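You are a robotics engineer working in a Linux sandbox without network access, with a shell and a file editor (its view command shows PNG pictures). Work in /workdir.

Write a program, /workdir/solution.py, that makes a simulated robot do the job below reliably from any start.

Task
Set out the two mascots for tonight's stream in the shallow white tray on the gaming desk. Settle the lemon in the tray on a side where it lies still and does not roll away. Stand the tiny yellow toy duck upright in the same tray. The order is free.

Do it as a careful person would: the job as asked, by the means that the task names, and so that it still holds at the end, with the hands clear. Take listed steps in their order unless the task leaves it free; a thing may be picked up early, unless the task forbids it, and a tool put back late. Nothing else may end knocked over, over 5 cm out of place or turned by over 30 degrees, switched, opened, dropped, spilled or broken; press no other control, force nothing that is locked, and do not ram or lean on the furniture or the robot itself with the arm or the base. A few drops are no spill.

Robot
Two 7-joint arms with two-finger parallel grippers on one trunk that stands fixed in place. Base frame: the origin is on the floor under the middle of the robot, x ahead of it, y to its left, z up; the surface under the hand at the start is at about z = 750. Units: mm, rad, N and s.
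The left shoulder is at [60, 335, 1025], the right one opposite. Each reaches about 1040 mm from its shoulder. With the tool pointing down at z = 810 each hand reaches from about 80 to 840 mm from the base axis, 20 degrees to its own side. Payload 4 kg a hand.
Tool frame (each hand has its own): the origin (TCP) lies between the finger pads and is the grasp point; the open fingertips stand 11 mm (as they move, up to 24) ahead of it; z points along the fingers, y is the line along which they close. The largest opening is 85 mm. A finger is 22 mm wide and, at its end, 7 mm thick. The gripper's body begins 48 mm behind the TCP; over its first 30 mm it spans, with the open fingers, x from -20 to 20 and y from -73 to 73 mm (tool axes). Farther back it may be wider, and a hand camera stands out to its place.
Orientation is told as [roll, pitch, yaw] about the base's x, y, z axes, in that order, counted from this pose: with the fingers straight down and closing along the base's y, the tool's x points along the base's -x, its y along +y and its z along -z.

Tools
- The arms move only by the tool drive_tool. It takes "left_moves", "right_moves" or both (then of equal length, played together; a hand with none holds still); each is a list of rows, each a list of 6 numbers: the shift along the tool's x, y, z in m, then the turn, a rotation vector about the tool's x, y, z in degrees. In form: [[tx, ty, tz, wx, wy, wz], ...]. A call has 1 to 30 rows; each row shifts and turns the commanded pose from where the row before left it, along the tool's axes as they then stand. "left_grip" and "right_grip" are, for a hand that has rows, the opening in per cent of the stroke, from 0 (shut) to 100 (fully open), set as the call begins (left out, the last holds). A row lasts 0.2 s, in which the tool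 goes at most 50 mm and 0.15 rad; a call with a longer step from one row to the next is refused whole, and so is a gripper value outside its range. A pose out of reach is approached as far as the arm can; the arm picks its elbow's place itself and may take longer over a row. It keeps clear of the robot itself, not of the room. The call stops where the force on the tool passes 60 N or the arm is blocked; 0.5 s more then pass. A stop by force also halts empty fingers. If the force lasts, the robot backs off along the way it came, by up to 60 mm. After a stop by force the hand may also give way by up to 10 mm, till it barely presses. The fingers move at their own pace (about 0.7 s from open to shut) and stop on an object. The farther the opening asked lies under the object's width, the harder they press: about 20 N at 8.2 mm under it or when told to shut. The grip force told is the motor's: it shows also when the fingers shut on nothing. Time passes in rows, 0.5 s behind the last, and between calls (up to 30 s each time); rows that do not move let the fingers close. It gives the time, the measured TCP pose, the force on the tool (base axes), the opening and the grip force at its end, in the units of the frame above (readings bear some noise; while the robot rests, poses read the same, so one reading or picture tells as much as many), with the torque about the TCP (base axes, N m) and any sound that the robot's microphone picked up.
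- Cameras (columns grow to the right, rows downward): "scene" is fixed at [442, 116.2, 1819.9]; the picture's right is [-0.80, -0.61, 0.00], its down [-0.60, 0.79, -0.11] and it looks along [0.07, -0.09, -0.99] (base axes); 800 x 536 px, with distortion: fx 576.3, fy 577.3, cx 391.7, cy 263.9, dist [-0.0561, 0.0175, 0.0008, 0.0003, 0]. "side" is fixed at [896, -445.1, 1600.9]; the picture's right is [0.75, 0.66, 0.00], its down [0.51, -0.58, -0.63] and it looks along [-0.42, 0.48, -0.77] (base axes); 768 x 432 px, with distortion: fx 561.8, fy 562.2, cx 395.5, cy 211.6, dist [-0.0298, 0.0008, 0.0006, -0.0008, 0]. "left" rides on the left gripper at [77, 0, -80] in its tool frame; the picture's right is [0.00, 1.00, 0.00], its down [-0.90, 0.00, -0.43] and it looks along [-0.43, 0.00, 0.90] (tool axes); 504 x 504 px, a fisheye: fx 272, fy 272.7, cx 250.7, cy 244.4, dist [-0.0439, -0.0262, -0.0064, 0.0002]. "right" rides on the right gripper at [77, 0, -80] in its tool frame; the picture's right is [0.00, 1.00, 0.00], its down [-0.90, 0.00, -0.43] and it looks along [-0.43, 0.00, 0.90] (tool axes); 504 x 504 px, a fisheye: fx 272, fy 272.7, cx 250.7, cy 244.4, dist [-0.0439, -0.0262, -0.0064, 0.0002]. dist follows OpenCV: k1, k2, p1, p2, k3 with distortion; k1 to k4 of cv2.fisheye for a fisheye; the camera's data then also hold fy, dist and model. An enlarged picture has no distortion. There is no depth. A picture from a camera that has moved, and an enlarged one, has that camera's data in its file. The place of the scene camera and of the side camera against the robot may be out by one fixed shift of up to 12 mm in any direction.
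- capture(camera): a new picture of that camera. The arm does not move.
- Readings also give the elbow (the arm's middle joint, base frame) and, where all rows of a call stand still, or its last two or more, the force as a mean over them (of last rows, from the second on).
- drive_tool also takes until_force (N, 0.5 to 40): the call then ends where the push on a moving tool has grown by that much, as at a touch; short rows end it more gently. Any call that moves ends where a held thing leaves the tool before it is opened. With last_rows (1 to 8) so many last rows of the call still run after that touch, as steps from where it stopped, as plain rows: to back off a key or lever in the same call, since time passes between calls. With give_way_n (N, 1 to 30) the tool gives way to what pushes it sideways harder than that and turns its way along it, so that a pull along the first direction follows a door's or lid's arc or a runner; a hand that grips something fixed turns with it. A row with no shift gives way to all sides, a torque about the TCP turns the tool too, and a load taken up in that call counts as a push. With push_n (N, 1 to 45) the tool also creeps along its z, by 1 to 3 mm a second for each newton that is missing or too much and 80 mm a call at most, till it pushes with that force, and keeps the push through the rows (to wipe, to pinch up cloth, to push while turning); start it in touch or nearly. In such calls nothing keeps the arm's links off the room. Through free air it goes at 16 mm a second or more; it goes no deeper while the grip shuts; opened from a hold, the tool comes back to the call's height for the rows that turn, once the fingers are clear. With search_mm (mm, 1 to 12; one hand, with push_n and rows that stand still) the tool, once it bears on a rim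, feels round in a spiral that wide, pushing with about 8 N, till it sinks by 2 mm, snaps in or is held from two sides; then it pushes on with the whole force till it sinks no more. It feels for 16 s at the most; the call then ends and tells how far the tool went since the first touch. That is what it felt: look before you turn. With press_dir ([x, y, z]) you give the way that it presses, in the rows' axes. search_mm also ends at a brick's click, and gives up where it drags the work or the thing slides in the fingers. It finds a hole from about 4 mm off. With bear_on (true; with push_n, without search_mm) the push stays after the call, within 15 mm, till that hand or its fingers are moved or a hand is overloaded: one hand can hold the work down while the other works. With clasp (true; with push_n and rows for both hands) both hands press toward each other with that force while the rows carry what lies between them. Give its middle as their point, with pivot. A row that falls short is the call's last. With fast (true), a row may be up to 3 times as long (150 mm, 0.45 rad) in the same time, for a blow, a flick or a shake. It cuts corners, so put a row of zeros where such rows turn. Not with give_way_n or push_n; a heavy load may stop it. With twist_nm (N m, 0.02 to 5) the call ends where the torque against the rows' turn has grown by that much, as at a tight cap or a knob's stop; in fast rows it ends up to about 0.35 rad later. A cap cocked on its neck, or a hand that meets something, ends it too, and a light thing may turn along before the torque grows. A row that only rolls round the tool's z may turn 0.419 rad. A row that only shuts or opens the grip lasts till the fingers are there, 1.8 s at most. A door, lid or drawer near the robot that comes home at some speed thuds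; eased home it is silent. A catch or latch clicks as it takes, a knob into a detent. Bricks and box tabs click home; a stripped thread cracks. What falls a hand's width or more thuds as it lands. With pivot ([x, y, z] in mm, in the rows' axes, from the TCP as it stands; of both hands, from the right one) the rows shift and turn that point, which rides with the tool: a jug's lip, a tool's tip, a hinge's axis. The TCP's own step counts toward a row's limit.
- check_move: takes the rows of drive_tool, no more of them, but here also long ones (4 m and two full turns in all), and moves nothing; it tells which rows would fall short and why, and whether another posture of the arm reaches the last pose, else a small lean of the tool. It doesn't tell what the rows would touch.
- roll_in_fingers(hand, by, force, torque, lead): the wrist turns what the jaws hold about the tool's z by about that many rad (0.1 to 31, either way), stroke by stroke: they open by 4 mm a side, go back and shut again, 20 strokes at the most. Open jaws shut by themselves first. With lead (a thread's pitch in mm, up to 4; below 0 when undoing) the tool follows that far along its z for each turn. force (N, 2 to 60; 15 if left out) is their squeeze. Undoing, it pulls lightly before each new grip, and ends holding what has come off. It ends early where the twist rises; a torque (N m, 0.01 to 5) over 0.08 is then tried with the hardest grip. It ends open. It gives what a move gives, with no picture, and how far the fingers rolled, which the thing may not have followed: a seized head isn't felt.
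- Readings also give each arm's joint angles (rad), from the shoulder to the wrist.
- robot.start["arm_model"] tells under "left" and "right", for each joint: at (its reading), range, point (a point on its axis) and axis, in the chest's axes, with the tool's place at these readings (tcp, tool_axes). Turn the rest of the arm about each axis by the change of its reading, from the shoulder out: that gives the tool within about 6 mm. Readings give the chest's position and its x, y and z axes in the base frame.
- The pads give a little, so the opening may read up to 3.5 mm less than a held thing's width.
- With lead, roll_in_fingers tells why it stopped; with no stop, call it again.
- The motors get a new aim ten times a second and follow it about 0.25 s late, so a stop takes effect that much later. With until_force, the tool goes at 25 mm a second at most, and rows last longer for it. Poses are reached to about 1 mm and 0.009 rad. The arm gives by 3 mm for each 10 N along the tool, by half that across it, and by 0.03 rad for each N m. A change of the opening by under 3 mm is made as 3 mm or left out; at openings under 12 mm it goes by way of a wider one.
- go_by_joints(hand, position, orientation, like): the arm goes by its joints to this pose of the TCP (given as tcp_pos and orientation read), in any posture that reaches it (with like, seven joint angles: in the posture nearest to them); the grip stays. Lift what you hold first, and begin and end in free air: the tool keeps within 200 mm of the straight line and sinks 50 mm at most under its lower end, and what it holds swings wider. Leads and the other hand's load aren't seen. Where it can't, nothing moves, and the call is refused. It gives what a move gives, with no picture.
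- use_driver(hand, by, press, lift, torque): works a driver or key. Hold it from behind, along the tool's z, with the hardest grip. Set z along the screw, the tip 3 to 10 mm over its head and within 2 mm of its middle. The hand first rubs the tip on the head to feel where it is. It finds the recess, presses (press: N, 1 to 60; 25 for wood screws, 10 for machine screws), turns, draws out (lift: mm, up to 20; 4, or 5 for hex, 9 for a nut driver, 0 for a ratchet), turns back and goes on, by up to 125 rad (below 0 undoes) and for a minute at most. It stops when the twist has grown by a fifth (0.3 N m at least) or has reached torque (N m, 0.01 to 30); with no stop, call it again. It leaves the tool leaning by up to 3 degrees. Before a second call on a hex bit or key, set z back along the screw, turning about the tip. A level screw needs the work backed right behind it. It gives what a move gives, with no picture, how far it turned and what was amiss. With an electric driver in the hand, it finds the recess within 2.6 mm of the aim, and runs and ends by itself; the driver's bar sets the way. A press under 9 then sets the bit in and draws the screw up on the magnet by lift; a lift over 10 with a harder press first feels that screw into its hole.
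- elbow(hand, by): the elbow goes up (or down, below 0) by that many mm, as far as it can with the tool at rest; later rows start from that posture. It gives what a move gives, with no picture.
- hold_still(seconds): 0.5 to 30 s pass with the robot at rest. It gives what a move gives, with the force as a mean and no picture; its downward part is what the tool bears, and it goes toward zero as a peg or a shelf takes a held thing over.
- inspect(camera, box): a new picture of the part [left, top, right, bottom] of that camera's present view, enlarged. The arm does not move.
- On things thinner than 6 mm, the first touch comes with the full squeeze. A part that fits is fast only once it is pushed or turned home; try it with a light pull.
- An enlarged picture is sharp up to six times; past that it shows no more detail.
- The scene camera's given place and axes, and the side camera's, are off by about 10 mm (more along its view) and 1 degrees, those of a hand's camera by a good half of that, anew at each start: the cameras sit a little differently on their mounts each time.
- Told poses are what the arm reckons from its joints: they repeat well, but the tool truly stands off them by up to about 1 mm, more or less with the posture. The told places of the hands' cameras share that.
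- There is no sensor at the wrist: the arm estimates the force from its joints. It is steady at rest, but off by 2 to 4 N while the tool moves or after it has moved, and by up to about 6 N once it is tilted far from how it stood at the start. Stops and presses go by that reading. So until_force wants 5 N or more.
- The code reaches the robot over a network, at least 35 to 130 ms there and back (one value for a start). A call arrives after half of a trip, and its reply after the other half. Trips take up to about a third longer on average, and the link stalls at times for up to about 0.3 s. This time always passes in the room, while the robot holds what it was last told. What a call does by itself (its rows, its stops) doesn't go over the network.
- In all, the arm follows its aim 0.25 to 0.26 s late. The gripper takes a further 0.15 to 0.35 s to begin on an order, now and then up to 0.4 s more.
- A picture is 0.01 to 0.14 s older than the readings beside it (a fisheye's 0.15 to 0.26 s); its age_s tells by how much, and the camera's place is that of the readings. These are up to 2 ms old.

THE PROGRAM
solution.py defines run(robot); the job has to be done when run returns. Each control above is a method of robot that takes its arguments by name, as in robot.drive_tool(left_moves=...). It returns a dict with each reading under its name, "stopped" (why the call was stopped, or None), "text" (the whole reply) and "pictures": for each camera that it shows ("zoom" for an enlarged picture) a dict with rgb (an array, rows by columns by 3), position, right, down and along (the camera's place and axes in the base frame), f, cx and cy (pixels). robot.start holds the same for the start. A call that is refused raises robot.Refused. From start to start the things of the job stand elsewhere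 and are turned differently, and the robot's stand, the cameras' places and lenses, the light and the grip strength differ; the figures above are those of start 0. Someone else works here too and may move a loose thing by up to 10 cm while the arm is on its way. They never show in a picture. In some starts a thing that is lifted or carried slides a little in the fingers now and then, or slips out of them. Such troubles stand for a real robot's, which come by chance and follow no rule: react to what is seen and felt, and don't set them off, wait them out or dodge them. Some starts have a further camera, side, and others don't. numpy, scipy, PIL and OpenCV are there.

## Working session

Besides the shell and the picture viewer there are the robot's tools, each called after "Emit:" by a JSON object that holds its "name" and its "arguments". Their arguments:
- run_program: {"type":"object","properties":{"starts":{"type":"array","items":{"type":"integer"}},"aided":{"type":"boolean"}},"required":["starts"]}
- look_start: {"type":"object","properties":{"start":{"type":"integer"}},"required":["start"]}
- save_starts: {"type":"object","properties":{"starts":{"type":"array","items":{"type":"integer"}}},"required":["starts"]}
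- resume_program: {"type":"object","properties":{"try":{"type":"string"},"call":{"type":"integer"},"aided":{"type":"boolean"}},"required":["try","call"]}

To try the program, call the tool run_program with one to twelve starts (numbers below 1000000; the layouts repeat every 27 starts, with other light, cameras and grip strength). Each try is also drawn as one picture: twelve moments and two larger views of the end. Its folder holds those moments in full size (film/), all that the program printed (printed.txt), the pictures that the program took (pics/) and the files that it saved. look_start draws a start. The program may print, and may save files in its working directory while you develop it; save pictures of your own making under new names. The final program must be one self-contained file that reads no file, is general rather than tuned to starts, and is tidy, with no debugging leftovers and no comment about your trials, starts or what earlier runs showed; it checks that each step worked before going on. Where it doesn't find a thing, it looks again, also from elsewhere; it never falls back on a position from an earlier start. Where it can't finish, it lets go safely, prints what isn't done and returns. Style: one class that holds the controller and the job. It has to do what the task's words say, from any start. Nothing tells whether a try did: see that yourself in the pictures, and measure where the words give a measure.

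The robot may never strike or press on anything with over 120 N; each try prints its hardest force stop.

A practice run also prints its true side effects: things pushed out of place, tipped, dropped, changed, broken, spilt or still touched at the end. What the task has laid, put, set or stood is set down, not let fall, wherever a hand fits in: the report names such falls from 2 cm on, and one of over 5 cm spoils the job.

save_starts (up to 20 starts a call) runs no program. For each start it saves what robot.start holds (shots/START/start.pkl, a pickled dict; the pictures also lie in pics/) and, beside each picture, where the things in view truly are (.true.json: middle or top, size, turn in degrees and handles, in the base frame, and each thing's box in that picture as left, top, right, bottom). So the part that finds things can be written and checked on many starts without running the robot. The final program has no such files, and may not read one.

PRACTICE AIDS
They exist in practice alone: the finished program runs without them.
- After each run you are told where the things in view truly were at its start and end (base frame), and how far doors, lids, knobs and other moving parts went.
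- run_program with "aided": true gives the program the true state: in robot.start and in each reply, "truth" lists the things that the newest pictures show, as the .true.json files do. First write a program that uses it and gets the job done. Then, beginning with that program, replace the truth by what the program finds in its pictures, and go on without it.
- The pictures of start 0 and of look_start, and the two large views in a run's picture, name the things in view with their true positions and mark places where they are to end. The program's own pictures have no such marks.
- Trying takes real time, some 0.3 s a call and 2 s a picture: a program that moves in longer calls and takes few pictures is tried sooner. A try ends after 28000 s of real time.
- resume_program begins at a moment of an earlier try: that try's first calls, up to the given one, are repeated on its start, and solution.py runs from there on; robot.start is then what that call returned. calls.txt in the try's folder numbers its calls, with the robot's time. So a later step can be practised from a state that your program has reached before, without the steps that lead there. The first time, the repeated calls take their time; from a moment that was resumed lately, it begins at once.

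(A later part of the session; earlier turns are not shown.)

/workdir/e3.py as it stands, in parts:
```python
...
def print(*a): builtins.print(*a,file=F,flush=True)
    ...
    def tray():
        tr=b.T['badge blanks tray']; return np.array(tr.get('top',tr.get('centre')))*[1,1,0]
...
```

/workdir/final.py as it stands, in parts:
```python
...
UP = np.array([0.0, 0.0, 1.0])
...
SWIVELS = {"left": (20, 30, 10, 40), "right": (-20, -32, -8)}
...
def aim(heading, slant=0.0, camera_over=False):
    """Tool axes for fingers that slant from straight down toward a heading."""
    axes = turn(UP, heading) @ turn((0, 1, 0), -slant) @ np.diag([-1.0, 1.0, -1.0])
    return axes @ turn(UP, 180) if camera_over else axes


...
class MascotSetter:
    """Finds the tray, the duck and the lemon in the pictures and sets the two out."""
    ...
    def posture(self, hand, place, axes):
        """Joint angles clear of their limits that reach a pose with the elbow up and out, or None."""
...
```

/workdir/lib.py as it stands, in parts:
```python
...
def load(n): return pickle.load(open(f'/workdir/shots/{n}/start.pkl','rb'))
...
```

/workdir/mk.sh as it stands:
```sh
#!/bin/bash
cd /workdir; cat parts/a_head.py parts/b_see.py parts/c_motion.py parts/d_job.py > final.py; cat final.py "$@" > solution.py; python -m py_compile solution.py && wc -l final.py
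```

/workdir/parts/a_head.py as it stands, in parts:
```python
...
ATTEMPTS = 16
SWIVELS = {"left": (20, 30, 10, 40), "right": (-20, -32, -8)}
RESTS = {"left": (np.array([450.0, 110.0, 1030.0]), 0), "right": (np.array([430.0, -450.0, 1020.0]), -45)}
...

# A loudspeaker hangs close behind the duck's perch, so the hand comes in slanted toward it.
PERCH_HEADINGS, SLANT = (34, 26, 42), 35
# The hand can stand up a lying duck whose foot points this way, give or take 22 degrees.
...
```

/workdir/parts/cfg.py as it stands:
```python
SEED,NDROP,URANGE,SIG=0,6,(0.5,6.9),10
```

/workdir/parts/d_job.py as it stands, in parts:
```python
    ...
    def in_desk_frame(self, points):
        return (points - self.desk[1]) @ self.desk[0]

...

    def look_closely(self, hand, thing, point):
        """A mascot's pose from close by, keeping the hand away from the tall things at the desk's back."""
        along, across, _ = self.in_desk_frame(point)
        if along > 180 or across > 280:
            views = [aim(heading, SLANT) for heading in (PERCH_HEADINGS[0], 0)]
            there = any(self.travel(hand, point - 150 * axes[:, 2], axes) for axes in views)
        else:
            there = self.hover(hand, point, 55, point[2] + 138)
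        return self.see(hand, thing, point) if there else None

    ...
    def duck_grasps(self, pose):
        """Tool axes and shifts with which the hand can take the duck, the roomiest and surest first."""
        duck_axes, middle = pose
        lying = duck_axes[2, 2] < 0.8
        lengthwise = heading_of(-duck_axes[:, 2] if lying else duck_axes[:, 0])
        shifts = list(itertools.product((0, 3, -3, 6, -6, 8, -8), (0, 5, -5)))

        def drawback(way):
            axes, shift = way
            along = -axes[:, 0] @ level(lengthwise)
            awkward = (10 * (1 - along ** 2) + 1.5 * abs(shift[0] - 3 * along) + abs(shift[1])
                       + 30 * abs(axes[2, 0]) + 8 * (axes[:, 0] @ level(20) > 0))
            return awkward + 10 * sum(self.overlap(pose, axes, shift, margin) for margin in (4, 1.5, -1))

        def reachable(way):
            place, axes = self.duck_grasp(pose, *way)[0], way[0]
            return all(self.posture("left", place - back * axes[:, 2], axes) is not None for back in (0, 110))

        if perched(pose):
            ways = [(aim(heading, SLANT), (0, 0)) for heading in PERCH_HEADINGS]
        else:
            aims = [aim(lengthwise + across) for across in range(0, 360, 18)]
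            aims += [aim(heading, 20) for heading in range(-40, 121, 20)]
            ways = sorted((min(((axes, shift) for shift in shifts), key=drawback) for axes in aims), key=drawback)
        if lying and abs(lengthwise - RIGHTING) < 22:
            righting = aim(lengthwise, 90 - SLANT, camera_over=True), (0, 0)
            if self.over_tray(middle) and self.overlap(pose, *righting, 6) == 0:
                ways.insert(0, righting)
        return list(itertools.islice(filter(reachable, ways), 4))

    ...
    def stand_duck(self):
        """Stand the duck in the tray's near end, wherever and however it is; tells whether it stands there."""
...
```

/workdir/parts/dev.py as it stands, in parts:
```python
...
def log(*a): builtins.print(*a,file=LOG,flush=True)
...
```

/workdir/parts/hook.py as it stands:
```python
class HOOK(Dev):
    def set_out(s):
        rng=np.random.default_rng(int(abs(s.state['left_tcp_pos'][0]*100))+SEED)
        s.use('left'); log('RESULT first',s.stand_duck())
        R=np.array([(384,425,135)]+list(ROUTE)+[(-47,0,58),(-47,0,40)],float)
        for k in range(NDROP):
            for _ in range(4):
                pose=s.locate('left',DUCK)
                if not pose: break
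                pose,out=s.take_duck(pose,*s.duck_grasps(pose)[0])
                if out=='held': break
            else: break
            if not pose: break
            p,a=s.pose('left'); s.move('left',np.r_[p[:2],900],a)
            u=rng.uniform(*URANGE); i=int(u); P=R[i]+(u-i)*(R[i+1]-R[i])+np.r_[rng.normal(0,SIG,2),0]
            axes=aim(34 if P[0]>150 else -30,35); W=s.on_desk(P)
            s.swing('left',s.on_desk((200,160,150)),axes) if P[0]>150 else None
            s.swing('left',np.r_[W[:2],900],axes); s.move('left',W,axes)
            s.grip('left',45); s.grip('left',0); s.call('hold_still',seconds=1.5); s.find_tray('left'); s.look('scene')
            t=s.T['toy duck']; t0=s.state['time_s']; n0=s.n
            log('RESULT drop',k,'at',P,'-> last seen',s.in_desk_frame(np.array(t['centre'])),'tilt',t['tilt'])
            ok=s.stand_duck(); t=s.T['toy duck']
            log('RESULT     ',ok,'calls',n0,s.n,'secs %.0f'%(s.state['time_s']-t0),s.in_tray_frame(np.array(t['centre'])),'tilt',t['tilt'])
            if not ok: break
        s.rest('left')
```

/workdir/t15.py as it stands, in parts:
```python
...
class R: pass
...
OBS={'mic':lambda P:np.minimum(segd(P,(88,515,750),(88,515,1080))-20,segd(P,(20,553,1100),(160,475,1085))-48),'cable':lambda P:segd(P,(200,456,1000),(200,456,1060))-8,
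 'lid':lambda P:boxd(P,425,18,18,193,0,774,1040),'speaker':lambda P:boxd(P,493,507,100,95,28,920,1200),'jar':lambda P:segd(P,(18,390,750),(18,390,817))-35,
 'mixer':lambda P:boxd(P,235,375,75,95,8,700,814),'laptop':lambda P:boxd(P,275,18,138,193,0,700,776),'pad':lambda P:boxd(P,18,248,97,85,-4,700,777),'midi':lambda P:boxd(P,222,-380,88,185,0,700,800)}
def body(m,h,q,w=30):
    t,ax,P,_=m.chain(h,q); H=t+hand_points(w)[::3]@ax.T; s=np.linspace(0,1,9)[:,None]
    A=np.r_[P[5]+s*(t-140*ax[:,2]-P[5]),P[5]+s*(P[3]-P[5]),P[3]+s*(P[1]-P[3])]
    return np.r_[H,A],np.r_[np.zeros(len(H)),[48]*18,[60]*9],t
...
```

```bash
cd /workdir; cat > t16.py <<'E'
from t15 import *
import final, lib
r=R(); r.start=lib.load(0); m=MascotSetter(r)
for duck in ((354,474),(354,492),(375,474),(380,440),(414,400),(354,380)):
    out=[]
    for sw,hd in ((20,34),(10,34),(0,34),(20,42),(10,42),(10,50)):
        final.SWIVELS['left']=(sw,); w={'mic':999,'cable':999,'speaker':999}; bad=0
        for o in ((290,-110),(290,-210),(390,-110),(390,-210)):
            o=np.r_[o,0]; ax=aim(hd,35)
            for back in (168,110,75,32,0):
                q=m.posture('left',o+(*duck,880)-(back+5)*ax[:,2]*(1,1,0)+back*.82*UP,ax)
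                if q is None: bad+=1; continue
                P,rad,t=body(m,'left',q,33)
                for k in w: w[k]=min(w[k],(OBS[k](P-o)-rad).min())
        out.append('s%d h%d: %3.0f %3.0f %3.0f%s'%(sw,hd,*w.values(),' !%d'%bad if bad else ''))
    print(duck,' | '.join(out))
E
python t16.py; grep -hE 'see .*duck \[[678]' runs/00[89]_*/log.txt | awk '{print $5,$6}' | head -0; for d in runs/009_start{22,4,6,17,8}; do grep -B8 -m1 'take_duck => held' $d/log.txt | grep see | tail -1 | cut -c1-50; done
```

```text
(354, 474) s20 h34:  14  16  38 | s10 h34:  14  16  38 | s0 h34:  14  15  38 | s20 h42:  24  34  33 | s10 h42:  32  33  33 | s10 h50:  38  50  29
(354, 492) s20 h34:   0   3  31 | s10 h34:   0   3  31 | s0 h34:   0   3  31 | s20 h42:  15  21  26 | s10 h42:  21  21  26 | s10 h50:  31  39  21
(375, 474) s20 h34:  13  30  21 | s10 h34:  20  30  21 | s0 h34:  24  30  21 | s20 h42:  23  48  16 | s10 h42:  32  48  16 | s10 h50:  32  66  11
(380, 440) s20 h34:  26  58  32 | s10 h34:  40  58  32 | s0 h34:  47  58  32 | s20 h42:  20  76  28 | s10 h42:  36  76  28 | s10 h50:  31  92  23
(414, 400) s20 h34:  15  96  21 | s10 h34:  31 104  21 | s0 h34:  47 110  21 | s20 h42:  11 102  16 | s10 h42:  28 110  16 | s10 h50:  23 111  12
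(354, 380) s20 h34:  31  93  79 | s10 h34:  49  93  79 | s0 h34:  67  93  79 | s20 h42:  27 105  73 | s10 h42:  46 105  73 | s10 h50:  42 115  68
  see 42 left duck [728.2 321.7 857.2] yaw -3 tilt
  see 40 left duck [787.7 217.7 856.1] yaw -84 til
  see 37 left duck [735.2 247.6 857.5] yaw -91 til
  see 37 left duck [763.7 329.5 856.7] yaw 12 tilt
  see 40 left duck [684.1 288.1 857.5] yaw 82 tilt
```

```bash
cd /workdir; python - <<'E'
def sub(f,a,b):
    s=open(f).read(); assert s.count(a)==1,(f,a,s.count(a)); open(f,'w').write(s.replace(a,b))
A,C,D='parts/a_head.py','parts/c_motion.py','parts/d_job.py'
sub(A,'"left": (20, 30, 10, 40)','"left": (12, 22, 32, 2, 42)')
sub(A,'''# A loudspeaker hangs close behind the duck's perch, so the hand comes in slanted toward it.
PERCH_HEADINGS, SLANT = (34, 26, 42), 35''','''# A loudspeaker hangs close behind the duck's perch, so the hand comes in slanted toward it.
SLANT = 35''')
sub(D,"    def look_closely(",'''    def perch_heading(self, point):
        """The hand's heading at the desk's back that keeps the wrist off both loudspeaker and microphone."""
        return np.interp(self.in_desk_frame(point)[1], (430, 490), (34, 44))

    def look_closely(''')
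sub(D,"(PERCH_HEADINGS[0], 0)","(self.perch_heading(point), 0)")
sub(D,"(aim(heading, SLANT), (0, 0)) for heading in PERCH_HEADINGS]","(aim(self.perch_heading(middle) + off, SLANT), (0, 0)) for off in (0, -6, 6)]")
sub('parts/hook.py',"log('RESULT first',s.stand_duck())","log('RESULT first',s.stand_duck(),s.n)")
sub('parts/hook.py',"if not ok: break","if not ok or np.linalg.norm(s.tray[1]-s.desk[1])>25: break")
E
echo "SEED,NDROP,URANGE,SIG,ATTEMPTS=1,4,(1.6,6.9),10,7" > parts/cfg.py; ./mk.sh parts/dev.py parts/cfg.py parts/hook.py
cat > res.sh <<'E'
#!/bin/bash
cd /workdir; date; for d in runs/$1_*; do echo == $d; grep -E 'RESULT|Trace|Error|^grasps|^take_duck =>|^bring_duck =>' $d/log.txt | sed -E "s/^RESULT/\n/; s/^grasps \['([^']*)'.*/<\1>/; s/^take_duck => //; s/^bring_duck => (.).*/B\1/; s/hd //; s/ sh / /; s/, /,/g; s/ +/ /g" | awk '{printf "%s ", $0} /^$/{print ""}'; echo; done; python t15.py runs/$1_*
E
chmod +x res.sh
```

```text
950 final.py
```

Emit:
{"name": "run_program", "arguments": {"starts": [13,17,8,4], "aided": true}}

```text
start 13: the program ran to its end; ended at 728 s after 589 calls; force stops 0; side effects: none; picture: runs/016_start13/film.png
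truly, at the start (base frame, mm): lemon middle [287.0, -309.0, 778.0], turned -109.0 degrees; badge blanks tray top [340.0, -160.0, 753.0], turned -90.0 degrees; toy duck middle [709.0, 246.0, 862.0], turned -26.0 degrees; headphone level knob middle [594.0, 151.0, 808.0], turned to 40.0 degrees (shut 0.0, open 270.0); monitor mono key middle [535.0, 144.0, 790.0], slid to -0.0 (shut 0.0, open 3.0); monitor volume knob middle [554.0, 212.0, 803.0], turned to 90.0 degrees (shut 0.0, open 270.0); midi keyboard c three key middle [512.0, -370.0, 777.0], turned to -0.0 degrees (shut 0.0, open 4.0); midi keyboard c sharp three key middle [533.0, -381.0, 783.0], turned to -0.0 degrees (shut 0.0, open 4.0); midi keyboard d three key middle [507.0, -391.0, 777.0], turned to -0.0 degrees (shut 0.0, open 4.0); midi keyboard d sharp three key middle [533.0, -400.0, 783.0], turned to -0.0 degrees (shut 0.0, open 4.0); laptop save key middle [602.0, -232.0, 774.0], slid to -0.0 (shut 0.0, open 3.0); laptop undo key middle [602.0, -32.0, 774.0], slid to -0.0 (shut 0.0, open 3.0); midi keyboard e three key middle [512.0, -411.0, 777.0], turned to -0.0 degrees (shut 0.0, open 4.0); laptop record key middle [602.0, -192.0, 774.0], slid to -0.0 (shut 0.0, open 3.0); midi keyboard tone knob middle [617.0, -382.0, 797.0], turned to 0.0 degrees (shut 0.0, open 270.0); interface gain knob middle [680.0, 230.0, 829.0], turned to 0.0 degrees (shut 0.0, open 270.0)
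truly, at the end (base frame, mm): lemon middle [287.0, -309.0, 778.0], turned -109.0 degrees; badge blanks tray top [348.0, -166.0, 753.0], turned -90.0 degrees; midi keyboard g three key middle [507.0, -449.0, 777.0], turned to -0.0 degrees (shut 0.0, open 4.0); midi keyboard a three key middle [507.0, -469.0, 777.0], turned to -0.0 degrees (shut 0.0, open 4.0); midi keyboard f three key middle [512.0, -428.0, 777.0], turned to -0.0 degrees (shut 0.0, open 4.0); monitor mono key middle [535.0, 144.0, 790.0], slid to -0.0 (shut 0.0, open 3.0); midi keyboard f sharp three key middle [533.0, -440.0, 783.0], turned to -0.0 degrees (shut 0.0, open 4.0); midi keyboard g sharp three key middle [533.0, -459.0, 783.0], turned to -0.0 degrees (shut 0.0, open 4.0); midi keyboard e three key middle [512.0, -411.0, 777.0], turned to -0.0 degrees (shut 0.0, open 4.0); midi keyboard b three key middle [512.0, -490.0, 777.0], turned to -0.0 degrees (shut 0.0, open 4.0); midi keyboard a sharp three key middle [533.0, -479.0, 783.0], turned to -0.0 degrees (shut 0.0, open 4.0); midi keyboard d three key middle [507.0, -391.0, 777.0], turned to -0.0 degrees (shut 0.0, open 4.0); midi keyboard c four key middle [512.0, -507.0, 777.0], turned to -0.0 degrees (shut 0.0, open 4.0); midi keyboard d sharp three key middle [533.0, -400.0, 783.0], turned to -0.0 degrees (shut 0.0, open 4.0); stream pad intro key middle [402.0, 124.0, 772.0], slid to -0.0 (shut 0.0, open 3.0); stream pad desk key middle [400.0, 98.0, 772.0], slid to -0.0 (shut 0.0, open 3.0)
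truly, parts that move: headphone level knob turns from 0 (shut) to 270 (open) degrees: 40 at the start, 40 to 40 on the way, 40 at the end; monitor mono key slides from 0 (shut) to 3 (open) mm: -0 at the start, -0 to -0 on the way, -0 at the end; monitor volume knob turns from 0 (shut) to 270 (open) degrees: 90 at the start, 90 to 90 on the way, 90 at the end; midi keyboard c three key turns from 0 (shut) to 4 (open) degrees: -0 at the start, -0 to -0 on the way, -0 at the end; midi keyboard c sharp three key turns from 0 (shut) to 4 (open) degrees: -0 at the start, -0 to -0 on the way, -0 at the end; midi keyboard d three key turns from 0 (shut) to 4 (open) degrees: -0 at the start, -0 to -0 on the way, -0 at the end; midi keyboard d sharp three key turns from 0 (shut) to 4 (open) degrees: -0 at the start, -0 to -0 on the way, -0 at the end; laptop save key slides from 0 (shut) to 3 (open) mm: -0 at the start, -0 to -0 on the way, -0 at the end

start 17: the program ran to its end; ended at 715 s after 539 calls; force stops 0; side effects: none; picture: runs/016_start17/film.png
truly, at the start (base frame, mm): lemon middle [315.0, -258.0, 778.0], turned 101.0 degrees; badge blanks tray top [390.0, -110.0, 753.0], turned -90.0 degrees; toy duck middle [804.0, 272.0, 862.0], turned 109.0 degrees; monitor mono key middle [585.0, 194.0, 790.0], slid to -0.0 (shut 0.0, open 3.0); headphone level knob middle [644.0, 201.0, 808.0], turned to 40.0 degrees (shut 0.0, open 270.0); stream pad desk key middle [450.0, 148.0, 772.0], slid to -0.0 (shut 0.0, open 3.0); monitor volume knob middle [604.0, 262.0, 803.0], turned to 90.0 degrees (shut 0.0, open 270.0); stream pad booth key middle [448.0, 121.0, 772.0], slid to -0.0 (shut 0.0, open 3.0); stream pad intro key middle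 [452.0, 174.0, 772.0], slid to -0.0 (shut 0.0, open 3.0); stream pad break key middle [446.0, 95.0, 772.0], slid to -0.0 (shut 0.0, open 3.0); stream pad live key middle [454.0, 200.0, 772.0], slid to -0.0 (shut 0.0, open 3.0); stream pad cam one key middle [424.0, 149.0, 772.0], slid to -0.0 (shut 0.0, open 3.0); stream pad cam two key middle [422.0, 123.0, 772.0], slid to -0.0 (shut 0.0, open 3.0); stream pad clip key middle [426.0, 176.0, 772.0], slid to -0.0 (shut 0.0, open 3.0); stream pad end key middle [444.0, 68.0, 772.0], slid to -0.0 (shut 0.0, open 3.0); stream pad chat key middle [420.0, 97.0, 772.0], slid to -0.0 (shut 0.0, open 3.0)
truly, at the end (base frame, mm): lemon middle [315.0, -258.0, 778.0], turned 101.0 degrees; badge blanks tray top [390.0, -110.0, 753.0], turned -90.0 degrees; toy duck middle [344.0, -106.0, 766.0], turned 103.0 degrees; stream pad booth key middle [448.0, 121.0, 772.0], slid to -0.0 (shut 0.0, open 3.0); stream pad break key middle [446.0, 95.0, 772.0], slid to -0.0 (shut 0.0, open 3.0); stream pad cam two key middle [422.0, 123.0, 772.0], slid to -0.0 (shut 0.0, open 3.0); stream pad chat key middle [420.0, 97.0, 772.0], slid to -0.0 (shut 0.0, open 3.0); stream pad desk key middle [450.0, 148.0, 772.0], slid to -0.0 (shut 0.0, open 3.0); stream pad end key middle [444.0, 68.0, 772.0], slid to -0.0 (shut 0.0, open 3.0); stream pad cam one key middle [424.0, 149.0, 772.0], slid to -0.0 (shut 0.0, open 3.0); stream pad ads key middle [418.0, 70.0, 772.0], slid to -0.0 (shut 0.0, open 3.0); wireless mouse middle [427.0, -535.0, 773.0], turned -115.0 degrees; stream pad intro key middle [452.0, 174.0, 772.0], slid to -0.0 (shut 0.0, open 3.0); stream pad clip key middle [426.0, 176.0, 772.0], slid to -0.0 (shut 0.0, open 3.0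); stream pad live key middle [454.0, 200.0, 772.0], slid to -0.0 (shut 0.0, open 3.0); stream key pad middle [408.0, 138.0, 758.0], turned -94.0 degrees
truly, parts that move: monitor mono key slides from 0 (shut) to 3 (open) mm: -0 at the start, -0 to -0 on the way, -0 at the end; headphone level knob turns from 0 (shut) to 270 (open) degrees: 40 at the start, 40 to 40 on the way, 40 at the end; stream pad desk key slides from 0 (shut) to 3 (open) mm: -0 at the start, -0 to -0 on the way, -0 at the end; monitor volume knob turns from 0 (shut) to 270 (open) degrees: 90 at the start, 90 to 90 on the way, 90 at the end; stream pad booth key slides from 0 (shut) to 3 (open) mm: -0 at the start, -0 to -0 on the way, -0 at the end; stream pad intro key slides from 0 (shut) to 3 (open) mm: -0 at the start, -0 to -0 on the way, -0 at the end; stream pad break key slides from 0 (shut) to 3 (open) mm: -0 at the start, -0 to -0 on the way, -0 at the end; stream pad live key slides from 0 (shut) to 3 (open) mm: -0 at the start, -0 to -0 on the way, -0 at the end

start 8: the program ran to its end; ended at 942 s after 725 calls; force stops 0; side effects: duck tipped; duck was dropped, not set down; toy duck was let fall 11 cm into its place; picture: runs/016_start8/film.png
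truly, at the start (base frame, mm): lemon middle [285.0, -349.0, 778.0], turned -177.0 degrees; badge blanks tray top [290.0, -160.0, 753.0], turned -90.0 degrees; toy duck middle [681.0, 261.0, 862.0], turned 172.0 degrees; headphone level knob middle [544.0, 151.0, 808.0], turned to 40.0 degrees (shut 0.0, open 270.0); monitor mono key middle [485.0, 144.0, 790.0], slid to -0.0 (shut 0.0, open 3.0); monitor volume knob middle [504.0, 212.0, 803.0], turned to 90.0 degrees (shut 0.0, open 270.0); stream pad desk key middle [350.0, 98.0, 772.0], slid to -0.0 (shut 0.0, open 3.0); stream pad booth key middle [348.0, 71.0, 772.0], slid to -0.0 (shut 0.0, open 3.0); stream pad intro key middle [352.0, 124.0, 772.0], slid to -0.0 (shut 0.0, open 3.0); stream pad break key middle [346.0, 45.0, 772.0], slid to -0.0 (shut 0.0, open 3.0); midi keyboard c sharp three key middle [483.0, -381.0, 783.0], turned to -0.0 degrees (shut 0.0, open 4.0); midi keyboard c three key middle [462.0, -370.0, 777.0], turned to -0.0 degrees (shut 0.0, open 4.0); stream pad live key middle [354.0, 150.0, 772.0], slid to -0.0 (shut 0.0, open 3.0); stream pad end key middle [344.0, 18.0, 772.0], slid to -0.0 (shut 0.0, open 3.0); stream pad cam one key middle [324.0, 99.0, 772.0], slid to -0.0 (shut 0.0, open 3.0); midi keyboard d sharp three key middle [483.0, -400.0, 783.0], turned to -0.0 degrees (shut 0.0, open 4.0)
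truly, at the end (base frame, mm): lemon middle [285.0, -349.0, 778.0], turned -177.0 degrees; badge blanks tray top [291.0, -160.0, 753.0], turned -90.0 degrees; toy duck middle [620.0, 168.0, 758.0], turned -165.0 degrees; midi keyboard f sharp three key middle [483.0, -439.0, 783.0], turned to -0.0 degrees (shut 0.0, open 4.0); midi keyboard g sharp three key middle [483.0, -459.0, 783.0], turned to -0.0 degrees (shut 0.0, open 4.0); midi keyboard g three key middle [457.0, -449.0, 777.0], turned to -0.0 degrees (shut 0.0, open 4.0); headphone level knob middle [544.0, 151.0, 808.0], turned to 40.0 degrees (shut 0.0, open 270.0); midi keyboard a sharp three key middle [483.0, -479.0, 783.0], turned to -0.0 degrees (shut 0.0, open 4.0); monitor mono key middle [485.0, 144.0, 790.0], slid to -0.0 (shut 0.0, open 3.0); midi keyboard a three key middle [457.0, -469.0, 777.0], turned to -0.0 degrees (shut 0.0, open 4.0); midi keyboard f three key middle [462.0, -428.0, 777.0], turned to -0.0 degrees (shut 0.0, open 4.0); midi keyboard e three key middle [462.0, -411.0, 777.0], turned to -0.0 degrees (shut 0.0, open 4.0); midi keyboard d sharp three key middle [483.0, -400.0, 783.0], turned to -0.0 degrees (shut 0.0, open 4.0); midi keyboard b three key middle [462.0, -490.0, 777.0], turned to -0.0 degrees (shut 0.0, open 4.0); midi keyboard d three key middle [457.0, -390.0, 777.0], turned to -0.0 degrees (shut 0.0, open 4.0); midi keyboard c four key middle [462.0, -507.0, 777.0], turned to -0.0 degrees (shut 0.0, open 4.0)
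truly, parts that move: headphone level knob turns from 0 (shut) to 270 (open) degrees: 40 at the start, 40 to 40 on the way, 40 at the end; monitor mono key slides from 0 (shut) to 3 (open) mm: -0 at the start, -0 to -0 on the way, -0 at the end; monitor volume knob turns from 0 (shut) to 270 (open) degrees: 90 at the start, 90 to 90 on the way, 90 at the end; stream pad desk key slides from 0 (shut) to 3 (open) mm: -0 at the start, -0 to -0 on the way, -0 at the end; stream pad booth key slides from 0 (shut) to 3 (open) mm: -0 at the start, -0 to -0 on the way, -0 at the end; stream pad intro key slides from 0 (shut) to 3 (open) mm: -0 at the start, -0 to -0 on the way, -0 at the end; stream pad break key slides from 0 (shut) to 3 (open) mm: -0 at the start, -0 to -0 on the way, -0 at the end; midi keyboard c sharp three key turns from 0 (shut) to 4 (open) degrees: -0 at the start, -0 to -0 on the way, -0 at the end

start 4: the program ran to its end; ended at 943 s after 682 calls; force stops 0; side effects: none; picture: runs/016_start4/film.png
truly, at the start (base frame, mm): lemon middle [351.0, -408.0, 778.0], turned 164.0 degrees; badge blanks tray top [390.0, -210.0, 753.0], turned -90.0 degrees; toy duck middle [751.0, 251.0, 862.0], turned -3.0 degrees; desk microphone middle [478.0, 305.0, 947.0], turned -28.0 degrees; smoked glass jar middle [408.0, 180.0, 800.0], turned -90.0 degrees; stream pad live key middle [454.0, 100.0, 772.0], slid to -0.0 (shut 0.0, open 3.0); stream pad intro key middle [452.0, 74.0, 772.0], slid to -0.0 (shut 0.0, open 3.0); stream pad mute key middle [428.0, 102.0, 772.0], slid to -0.0 (shut 0.0, open 3.0); stream pad clip key middle [426.0, 76.0, 772.0], slid to -0.0 (shut 0.0, open 3.0); stream pad desk key middle [450.0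, 48.0, 772.0], slid to -0.0 (shut 0.0, open 3.0); stream pad cam one key middle [424.0, 49.0, 772.0], slid to -0.0 (shut 0.0, open 3.0); stream pad booth key middle [448.0, 21.0, 772.0], slid to -0.0 (shut 0.0, open 3.0); stream pad cam two key middle [422.0, 23.0, 772.0], slid to -0.0 (shut 0.0, open 3.0); badge blanks tray middle [390.0, -210.0, 756.0], turned -90.0 degrees; monitor mono key middle [585.0, 94.0, 790.0], slid to -0.0 (shut 0.0, open 3.0); midi keyboard c three key middle [562.0, -420.0, 777.0], turned to -0.0 degrees (shut 0.0, open 4.0)
truly, at the end (base frame, mm): lemon middle [351.0, -408.0, 778.0], turned 164.0 degrees; badge blanks tray top [394.0, -221.0, 753.0], turned -90.0 degrees; toy duck middle [348.0, -223.0, 766.0], turned 75.0 degrees; desk microphone middle [478.0, 305.0, 947.0], turned -28.0 degrees; smoked glass jar middle [408.0, 180.0, 800.0], turned -90.0 degrees; stream pad live key middle [454.0, 100.0, 772.0], slid to -0.0 (shut 0.0, open 3.0); stream pad mute key middle [428.0, 102.0, 772.0], slid to -0.0 (shut 0.0, open 3.0); stream pad intro key middle [452.0, 74.0, 772.0], slid to -0.0 (shut 0.0, open 3.0); stream pad clip key middle [426.0, 76.0, 772.0], slid to -0.0 (shut 0.0, open 3.0); stream pad desk key middle [450.0, 48.0, 772.0], slid to -0.0 (shut 0.0, open 3.0); stream pad cam one key middle [424.0, 49.0, 772.0], slid to -0.0 (shut 0.0, open 3.0); stream pad booth key middle [448.0, 21.0, 772.0], slid to -0.0 (shut 0.0, open 3.0); midi keyboard d three key middle [557.0, -441.0, 777.0], turned to -0.0 degrees (shut 0.0, open 4.0); stream pad cam two key middle [422.0, 23.0, 772.0], slid to -0.0 (shut 0.0, open 3.0); midi keyboard e three key middle [562.0, -461.0, 777.0], turned to -0.0 degrees (shut 0.0, open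 4.0); monitor mono key middle [585.0, 94.0, 790.0], slid to -0.0 (shut 0.0, open 3.0)
truly, parts that move: stream pad live key slides from 0 (shut) to 3 (open) mm: -0 at the start, -0 to -0 on the way, -0 at the end; stream pad intro key slides from 0 (shut) to 3 (open) mm: -0 at the start, -0 to -0 on the way, -0 at the end; stream pad mute key slides from 0 (shut) to 3 (open) mm: -0 at the start, -0 to -0 on the way, -0 at the end; stream pad clip key slides from 0 (shut) to 3 (open) mm: -0 at the start, -0 to -0 on the way, -0 at the end; stream pad desk key slides from 0 (shut) to 3 (open) mm: -0 at the start, -0 to -0 on the way, -0 at the end; stream pad cam one key slides from 0 (shut) to 3 (open) mm: -0 at the start, -0 to -0 on the way, -0 at the end; stream pad booth key slides from 0 (shut) to 3 (open) mm: -0 at the start, -0 to -0 on the way, -0 at the end; stream pad cam two key slides from 0 (shut) to 3 (open) mm: -0 at the start, -0 to -0 on the way, -0 at the end
```

```bash
cd /workdir; ./res.sh 016
```

```text
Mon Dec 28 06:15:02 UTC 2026
== runs/016_start13
<34 sl 35 (0,0) lift 0> held BT  
 first True 56 <-0 sl 0 (-3,0) lift 0> held  
 drop 0 at [-18.1 14.7 63. ] -> last seen [ 22. -37.3 7. ] tilt 96 <80 sl 0 (3,0) lift 0> held BF <19 sl 0 (-6,0) lift 0> held BT <50 sl 55 (0,0) lift 0> held BT  
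 True calls 89 195 secs 139 [-45.9 -3.1 13. ] tilt 0 <-42 sl 0 (3,0) lift 0> held  
 drop 1 at [-52.1 -7.6 43.5] -> last seen [-52.2 -11.8 8. ] tilt 105 <1 sl 0 (0,0) lift 0> held BT <50 sl 55 (0,0) lift 0> held BF <92 sl 0 (-6,0) lift 0> held BT <51 sl 55 (0,0) lift 0> held BT  
 True calls 228 376 secs 195 [-49.9 6.4 13. ] tilt 0 <26 sl 0 (3,0) lift 0> held  
 drop 2 at [-33.7 -0.5 44.1] -> last seen [-33.4 14.3 7. ] tilt 107 <-50 sl 0 (3,0) lift 0> held BT <50 sl 55 (0,0) lift 0> held BT  
 True calls 409 488 secs 121 [-53.9 -0.5 13. ] tilt 0 <3 sl 0 (-3,0) lift 0> held  
 drop 3 at [-67. -4.3 44.1] -> last seen [ 796.1 -170.3 -740. ] tilt 0  
 False calls 520 587 secs 34 [ 788.3 -163.2 -740. ] tilt 0 
== runs/016_start17
<34 sl 35 (0,0) lift 0> held BT  
 first True 56 <-27 sl 0 (3,0) lift 0> held  
 drop 0 at [344. 190. 80.9] -> last seen [380. 182.1 26. ] tilt 96 <-20 sl 20 (-3,0) lift 0> held BT <58 sl 55 (0,0) lift 0> held BT  
 True calls 91 179 secs 114 [-46.4 5.4 13. ] tilt 0 <1 sl 0 (3,0) lift 0> held  
 drop 1 at [194.9 151. 77. ] -> last seen [173.9 172.4 26. ] tilt 90 <15 sl 0 (3,0) lift 0> held BT <50 sl 55 (0,0) lift 0> held BT  
 True calls 214 297 secs 122 [-46.8 -0.3 13. ] tilt 0 <-65 sl 0 (3,0) lift 0> held  
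 drop 2 at [266.7 146.6 77. ] -> last seen [236.9 172. 26. ] tilt 90 <69 sl 0 (3,0) lift 0> held BT <50 sl 55 (0,0) lift 0> held BT  
 True calls 332 416 secs 123 [-39.2 -11.5 13. ] tilt 0 <-43 sl 0 (3,0) lift 0> held  
 drop 3 at [168.9 134.2 77. ] -> last seen [168.6 107.4 26. ] tilt 96 <43 sl 0 (3,0) lift 0> held BT <33 sl 55 (0,0) lift 0> held BT  
 True calls 451 538 secs 118 [-46. 4.9 13. ] tilt 0 
== runs/016_start4
<40 sl 35 (0,0) lift 0> held BT  
 first True 57 <4 sl 0 (-3,0) lift 0> held  
 drop 0 at [287.1 168.5 77. ] -> last seen [304.7 133.2 28. ] tilt 96 <-20 sl 20 (3,0) lift 0> held BT <51 sl 55 (0,0) lift 0> held BF <21 sl 0 (3,0) lift 0> held BF <-58 sl 0 (-3,0) lift 0> held BT <51 sl 55 (0,0) lift 0> held BT  
 True calls 91 268 secs 245 [-46.9 -0.8 13. ] tilt 0 <-16 sl 0 (3,0) lift 0> held  
 drop 1 at [68.9 60.9 73.6] -> last seen [ 84.8 106.8 4. ] tilt 90 <-60 sl 0 (3,0) lift 0> held BT <51 sl 55 (0,0) lift 0> held BT  
 True calls 301 383 secs 124 [-46.7 2.5 13. ] tilt 0 <-59 sl 0 (3,0) lift 0> held  
 drop 2 at [-33.4 21.3 58.4] -> last seen [-51.5 -8. 7. ] tilt 96 <-0 sl 0 (3,0) lift 0> held BF <72 sl 0 (3,0) lift 0> held BT <50 sl 55 (0,0) lift 0> held BT  
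 True calls 415 526 secs 176 [-48.1 5.6 13. ] tilt 0 <6 sl 0 (3,0) lift 0> held  
 drop 3 at [291.6 188.6 77. ] -> last seen [305. 237.2 4. ] tilt 90 <106 sl 0 (3,0) lift 0> held BT <23 sl 0 (-3,0) lift 0> held BT <50 sl 55 (0,0) lift 0> held BT  
 True calls 560 680 secs 157 [-45.4 -2.5 13. ] tilt 0 
== runs/016_start8
<34 sl 35 (0,0) lift 0> held BT  
 first True 57 <-2 sl 0 (3,0) lift 0> held  
 drop 0 at [201.3 148.5 77. ] -> last seen [235.2 175.1 26. ] tilt 96 <-2 sl 0 (-3,0) lift 0> held BT <52 sl 55 (0,0) lift 0> held BF <99 sl 0 (-3,0) lift 0> held BT  
 True calls 91 197 secs 141 [-49.4 1.8 13. ] tilt 0 <4 sl 0 (-3,0) lift 0> held  
 drop 1 at [191.3 147.2 77. ] -> last seen [26.3 77.8 4. ] tilt 96 <83 sl 0 (0,0) lift 0> held BT <53 sl 55 (0,0) lift 0> held BT  
 True calls 230 311 secs 111 [-48.6 9.7 13. ] tilt 0 <17 sl 0 (3,0) lift 0> held  
 drop 2 at [192.7 158. 77. ] -> last seen [230.2 192.1 26. ] tilt 96 <36 sl 0 (-3,0) lift 0> held BT <51 sl 55 (0,0) lift 0> held BT <-17 sl 0 (-3,0) lift 0> held BT <51 sl 55 (0,0) lift 0> held BF <-68 sl 0 (3,0) lift 0> held BT <52 sl 55 (0,0) lift 0> held BT  
 True calls 345 573 secs 313 [-44. -3.1 13. ] tilt 0 <107 sl 0 (-3,0) lift 0> held  
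 drop 3 at [369.9 339. 128.2] -> last seen [357. 307.2 4. ] tilt 96 <-33 sl 0 (3,0) lift 0> held BF  
 False calls 607 723 secs 131 [329.2 332.6 5. ] tilt 122 
016_start13 sag (10, 485) lid 30@38 speaker 43@37 mixer 32@38 laptop 24@466 pad 42@40
016_start17 sag (12, 520) lid 11@115 speaker 30@36 mixer 28@39 laptop -6@353 pad 28@239
016_start4 sag (14, 508) mic 34@33 cable 42@29 lid 26@39 speaker 31@37 mixer 23@577 laptop -3@112 pad 25@321
016_start8 sag (11, 538) mic 36@630 lid 16@615 speaker 30@36 mixer 7@624 laptop -6@365 pad 36@116
```

```bash
cd /workdir; ls; cat mk.sh; wc -l parts/*; cat parts/a_head.py
```

```text
__pycache__
base.py
cal.py
cal2.py
duck.py
e1.py
e2.py
e3.py
final.py
final_v2.py
kin.py
lib.py
mk.sh
mont.py
mounts.pkl
parts
pics
res.sh
runs
shots
solution.py
start0
summ.py
t0.py
t1.py
t10.py
t11.py
t12.py
t13.py
t14.py
t15.py
t16.py
t2.py
t3.py
t4.py
t5.py
t6.py
t7.py
t8.py
t9.py
v
#!/bin/bash
cd /workdir; cat parts/a_head.py parts/b_see.py parts/c_motion.py parts/d_job.py > final.py; cat final.py "$@" > solution.py; python -m py_compile solution.py && wc -l final.py
  147 parts/a_head.py
  209 parts/b_see.py
  200 parts/c_motion.py
    1 parts/cfg.py
  394 parts/d_job.py
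   45 parts/dev.py
   26 parts/hook.py
   10 parts/p1.py
 1032 total
"""Stand the toy duck and lay the lemon in the white tray (mm, degrees, base frame)."""
import itertools

import cv2
import numpy as np
from scipy.ndimage import gaussian_filter1d, map_coordinates
from scipy.optimize import least_squares
from scipy.spatial.transform import Rotation

UP = np.array([0.0, 0.0, 1.0])
DESK = 750.0
FLOOR, RIM = DESK + 3, DESK + 12
TRAY_HALF = np.array([80.0, 55.0])
STROKE = 85.0
CRUISE = DESK + 120
ATTEMPTS = 16
SWIVELS = {"left": (12, 22, 32, 2, 42), "right": (-20, -32, -8)}
RESTS = {"left": (np.array([450.0, 110.0, 1030.0]), 0), "right": (np.array([430.0, -450.0, 1020.0]), -45)}

# Places for the mascots, from the middle of the tray's floor along its length and width.
DUCK_PLACE, LEMON_PLACE, LEMON_ASIDE = (-47, 0, 0), (27, 0, 0), (27, -160, -3)

# A loudspeaker hangs close behind the duck's perch, so the hand comes in slanted toward it.
SLANT = 35
# The hand can stand up a lying duck whose foot points this way, give or take 22 degrees.
RIGHTING = -130

# The desk's equipment as boxes, from the tray: middle (x, y), half sizes, turn and top.
# Fingertips may touch the laptop's base and the perch, but not the keys, lid, mixer, pad or loudspeaker.
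FLAT_TOPS = ((275, 18, 138, 193, 0, 774), (388, 432, 48, 68, -5, 849))
KEEP_OFF = ((262, 28, 12, 122, 0, 777), (430, 18, 25, 193, 0, 1040), (235, 375, 75, 95, 8, 816),
            (18, 248, 97, 85, -4, 779), (493, 507, 100, 95, 28, 1200))
# The duck's way from the perch, low over open ground on which it can be picked up again.
ROUTE = ((384, 400, 131), (362, 330, 131), (328, 182, 77), (200, 160, 77), (70, 90, 77))

# shape: a union of ellipsoids (middle, radii); axis: its long axis; area: as seen, on average;
# look: the radius of a close look; slack: of its outline; heights: at which its middle may be;
# stops: the distances at which the nearing hand looks at it again;
# lookouts: places (from the tray), headings and slants from which a hand searches for it.
DUCK = {"shape": np.array([(0, 0, 0, 10.6, 8.7, 7.9), (4.1, 0, 12.15, 6.3, 6.3, 6.3),
                           (8.7, 0, 11.1, 6.1, 3, 1.75), (3, 0, 7, 5, 4.8, 3),
                           (0, 0, -7.3, 8.1, 8.1, 0.8), (0, 0, -6.1, 8.1, 8.1, 1)]),
        "axis": 2, "area": 370.0, "look": 28.0, "slack": 0.5, "heights": (DESK + 8, DESK + 140),
        "stops": (75, 32, 0),
        "lookouts": ((200, 260, 250, 30, 25), (60, 0, 200, 0, 0), (300, 240, 200, 20, 10),
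                     (220, 130, 220, 0, 10), (100, 200, 240, 45, 0), (30, -90, 240, -20, 10))}
LEMON = {"shape": np.array([(2, 0, 0, 39.5, 29.3, 29.3), (-28, 0, 0, 16, 8, 8)]),
         "axis": 0, "area": 3400.0, "look": 70.0, "slack": 1.8, "heights": (DESK + 28, DESK + 31),
         "stops": (110, 55, 0),
         "lookouts": ((90, -200, 240, -45, 0), (60, 0, 240, 0, 0), (60, -330, 260, -90, 0))}


def unit(v):
    return v / np.linalg.norm(v, axis=-1, keepdims=True)


def turn(axis, degrees):
    return Rotation.from_rotvec(np.radians(degrees) * unit(np.asarray(axis, float))).as_matrix()


def level(heading):
    """The level unit vector with this heading."""
    return turn(UP, heading)[:, 0]


def heading_of(v):
    return np.degrees(np.arctan2(v[1], v[0]))


def angle_between(a, b):
    return np.degrees(Rotation.from_matrix(a.T @ b).magnitude())


def aim(heading, slant=0.0, camera_over=False):
    """Tool axes for fingers that slant from straight down toward a heading."""
    axes = turn(UP, heading) @ turn((0, 1, 0), -slant) @ np.diag([-1.0, 1.0, -1.0])
    return axes @ turn(UP, 180) if camera_over else axes


def tip_reach(width):
    """How far the fingertips stand ahead of the TCP at this opening."""
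    return np.sqrt(57.5 ** 2 - (width / 2 - 5.5) ** 2) - 33


def fingers_depth(axes, width):
    """How far the fingers' lowest corner lies under the TCP."""
    return np.abs(axes[2]) @ (11, width / 2 + 7, tip_reach(width))


def hand_points(width):
    """Points (tool axes) that fill the hand, its camera and the gap between its fingers."""
    tip, half = tip_reach(width), width / 2
    # Each slice has its middle and half size along x, its half size along y, and its z.
    slices = ((0, 11, half + 8, tip), (0, 11, half + 8, tip - 8), (0, 12, half + 14, tip - 17),
              (0, 15, half + 26, tip - 36), (0, 20, half + 31, tip - 56), (0, 20, half + 28, -60),
              (0, 42, 45, -85), (0, 45, 45, -140), (77, 22, 22, -62), (77, 22, 22, -100))
    grid = np.mgrid[-1:1:5j, -1:1:17j, 0:1].reshape(3, -1).T
    return np.concatenate([grid * (half_x, half_y, 0) + (x, 0, z) for x, half_x, half_y, z in slices])


def perched(pose):
    return pose[1][2] > DESK + 80


def camera_axes(picture):
    return np.array([picture["right"], picture["down"], picture["along"]], float)


def project(picture, points):
    """Pixels at which a picture shows points of the room."""
    x, y, z = np.moveaxis((points - picture["position"]) @ camera_axes(picture).T, -1, 0)
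    k = picture.get("dist")
    if picture.get("model") == "fisheye":
        radius = np.hypot(x, y) + 1e-9
        angle = np.arctan2(radius, z)
        scale = angle * np.polyval([k[3], k[2], k[1], k[0], 1], np.minimum(angle, 1.2) ** 2) / radius
        x, y = x * scale, y * scale
    else:
        x, y = x / np.maximum(z, 1.0), y / np.maximum(z, 1.0)
        if k is not None:
            r2 = np.minimum(x * x + y * y, 1.5)
            scale = np.polyval([k[4], k[1], k[0], 1], r2)
            x, y = (x * scale + 2 * k[2] * x * y + k[3] * (r2 + 2 * x * x),
                    y * scale + 2 * k[3] * x * y + k[2] * (r2 + 2 * y * y))
    return np.stack([x * picture["f"] + picture["cx"],
                     y * picture.get("fy", picture["f"]) + picture["cy"]], -1)


def rays(picture, pixels):
    """Unit vectors along which a picture's pixels look."""
    def along(plane):
        radius = np.linalg.norm(plane, axis=-1, keepdims=True) + 1e-9
        depth = radius / np.tan(radius) if picture.get("model") == "fisheye" else np.ones_like(radius)
        return unit(np.concatenate([plane, depth], -1)) @ camera_axes(picture)

    pixels = np.asarray(pixels, float)
    plane = (pixels - (picture["cx"], picture["cy"])) / picture["f"]
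    for _ in range(8 if picture.get("dist") is not None or "fy" in picture else 0):
        plane += (pixels - project(picture, picture["position"] + 1000 * along(plane))) / picture["f"]
    return along(plane)


def sample(picture, points):
    """The picture's colours at a grid of points of the room."""
    pixels = project(picture, points).astype(np.float32)
    return cv2.remap(picture["rgb"], pixels[..., 0], pixels[..., 1], cv2.INTER_LINEAR)
```

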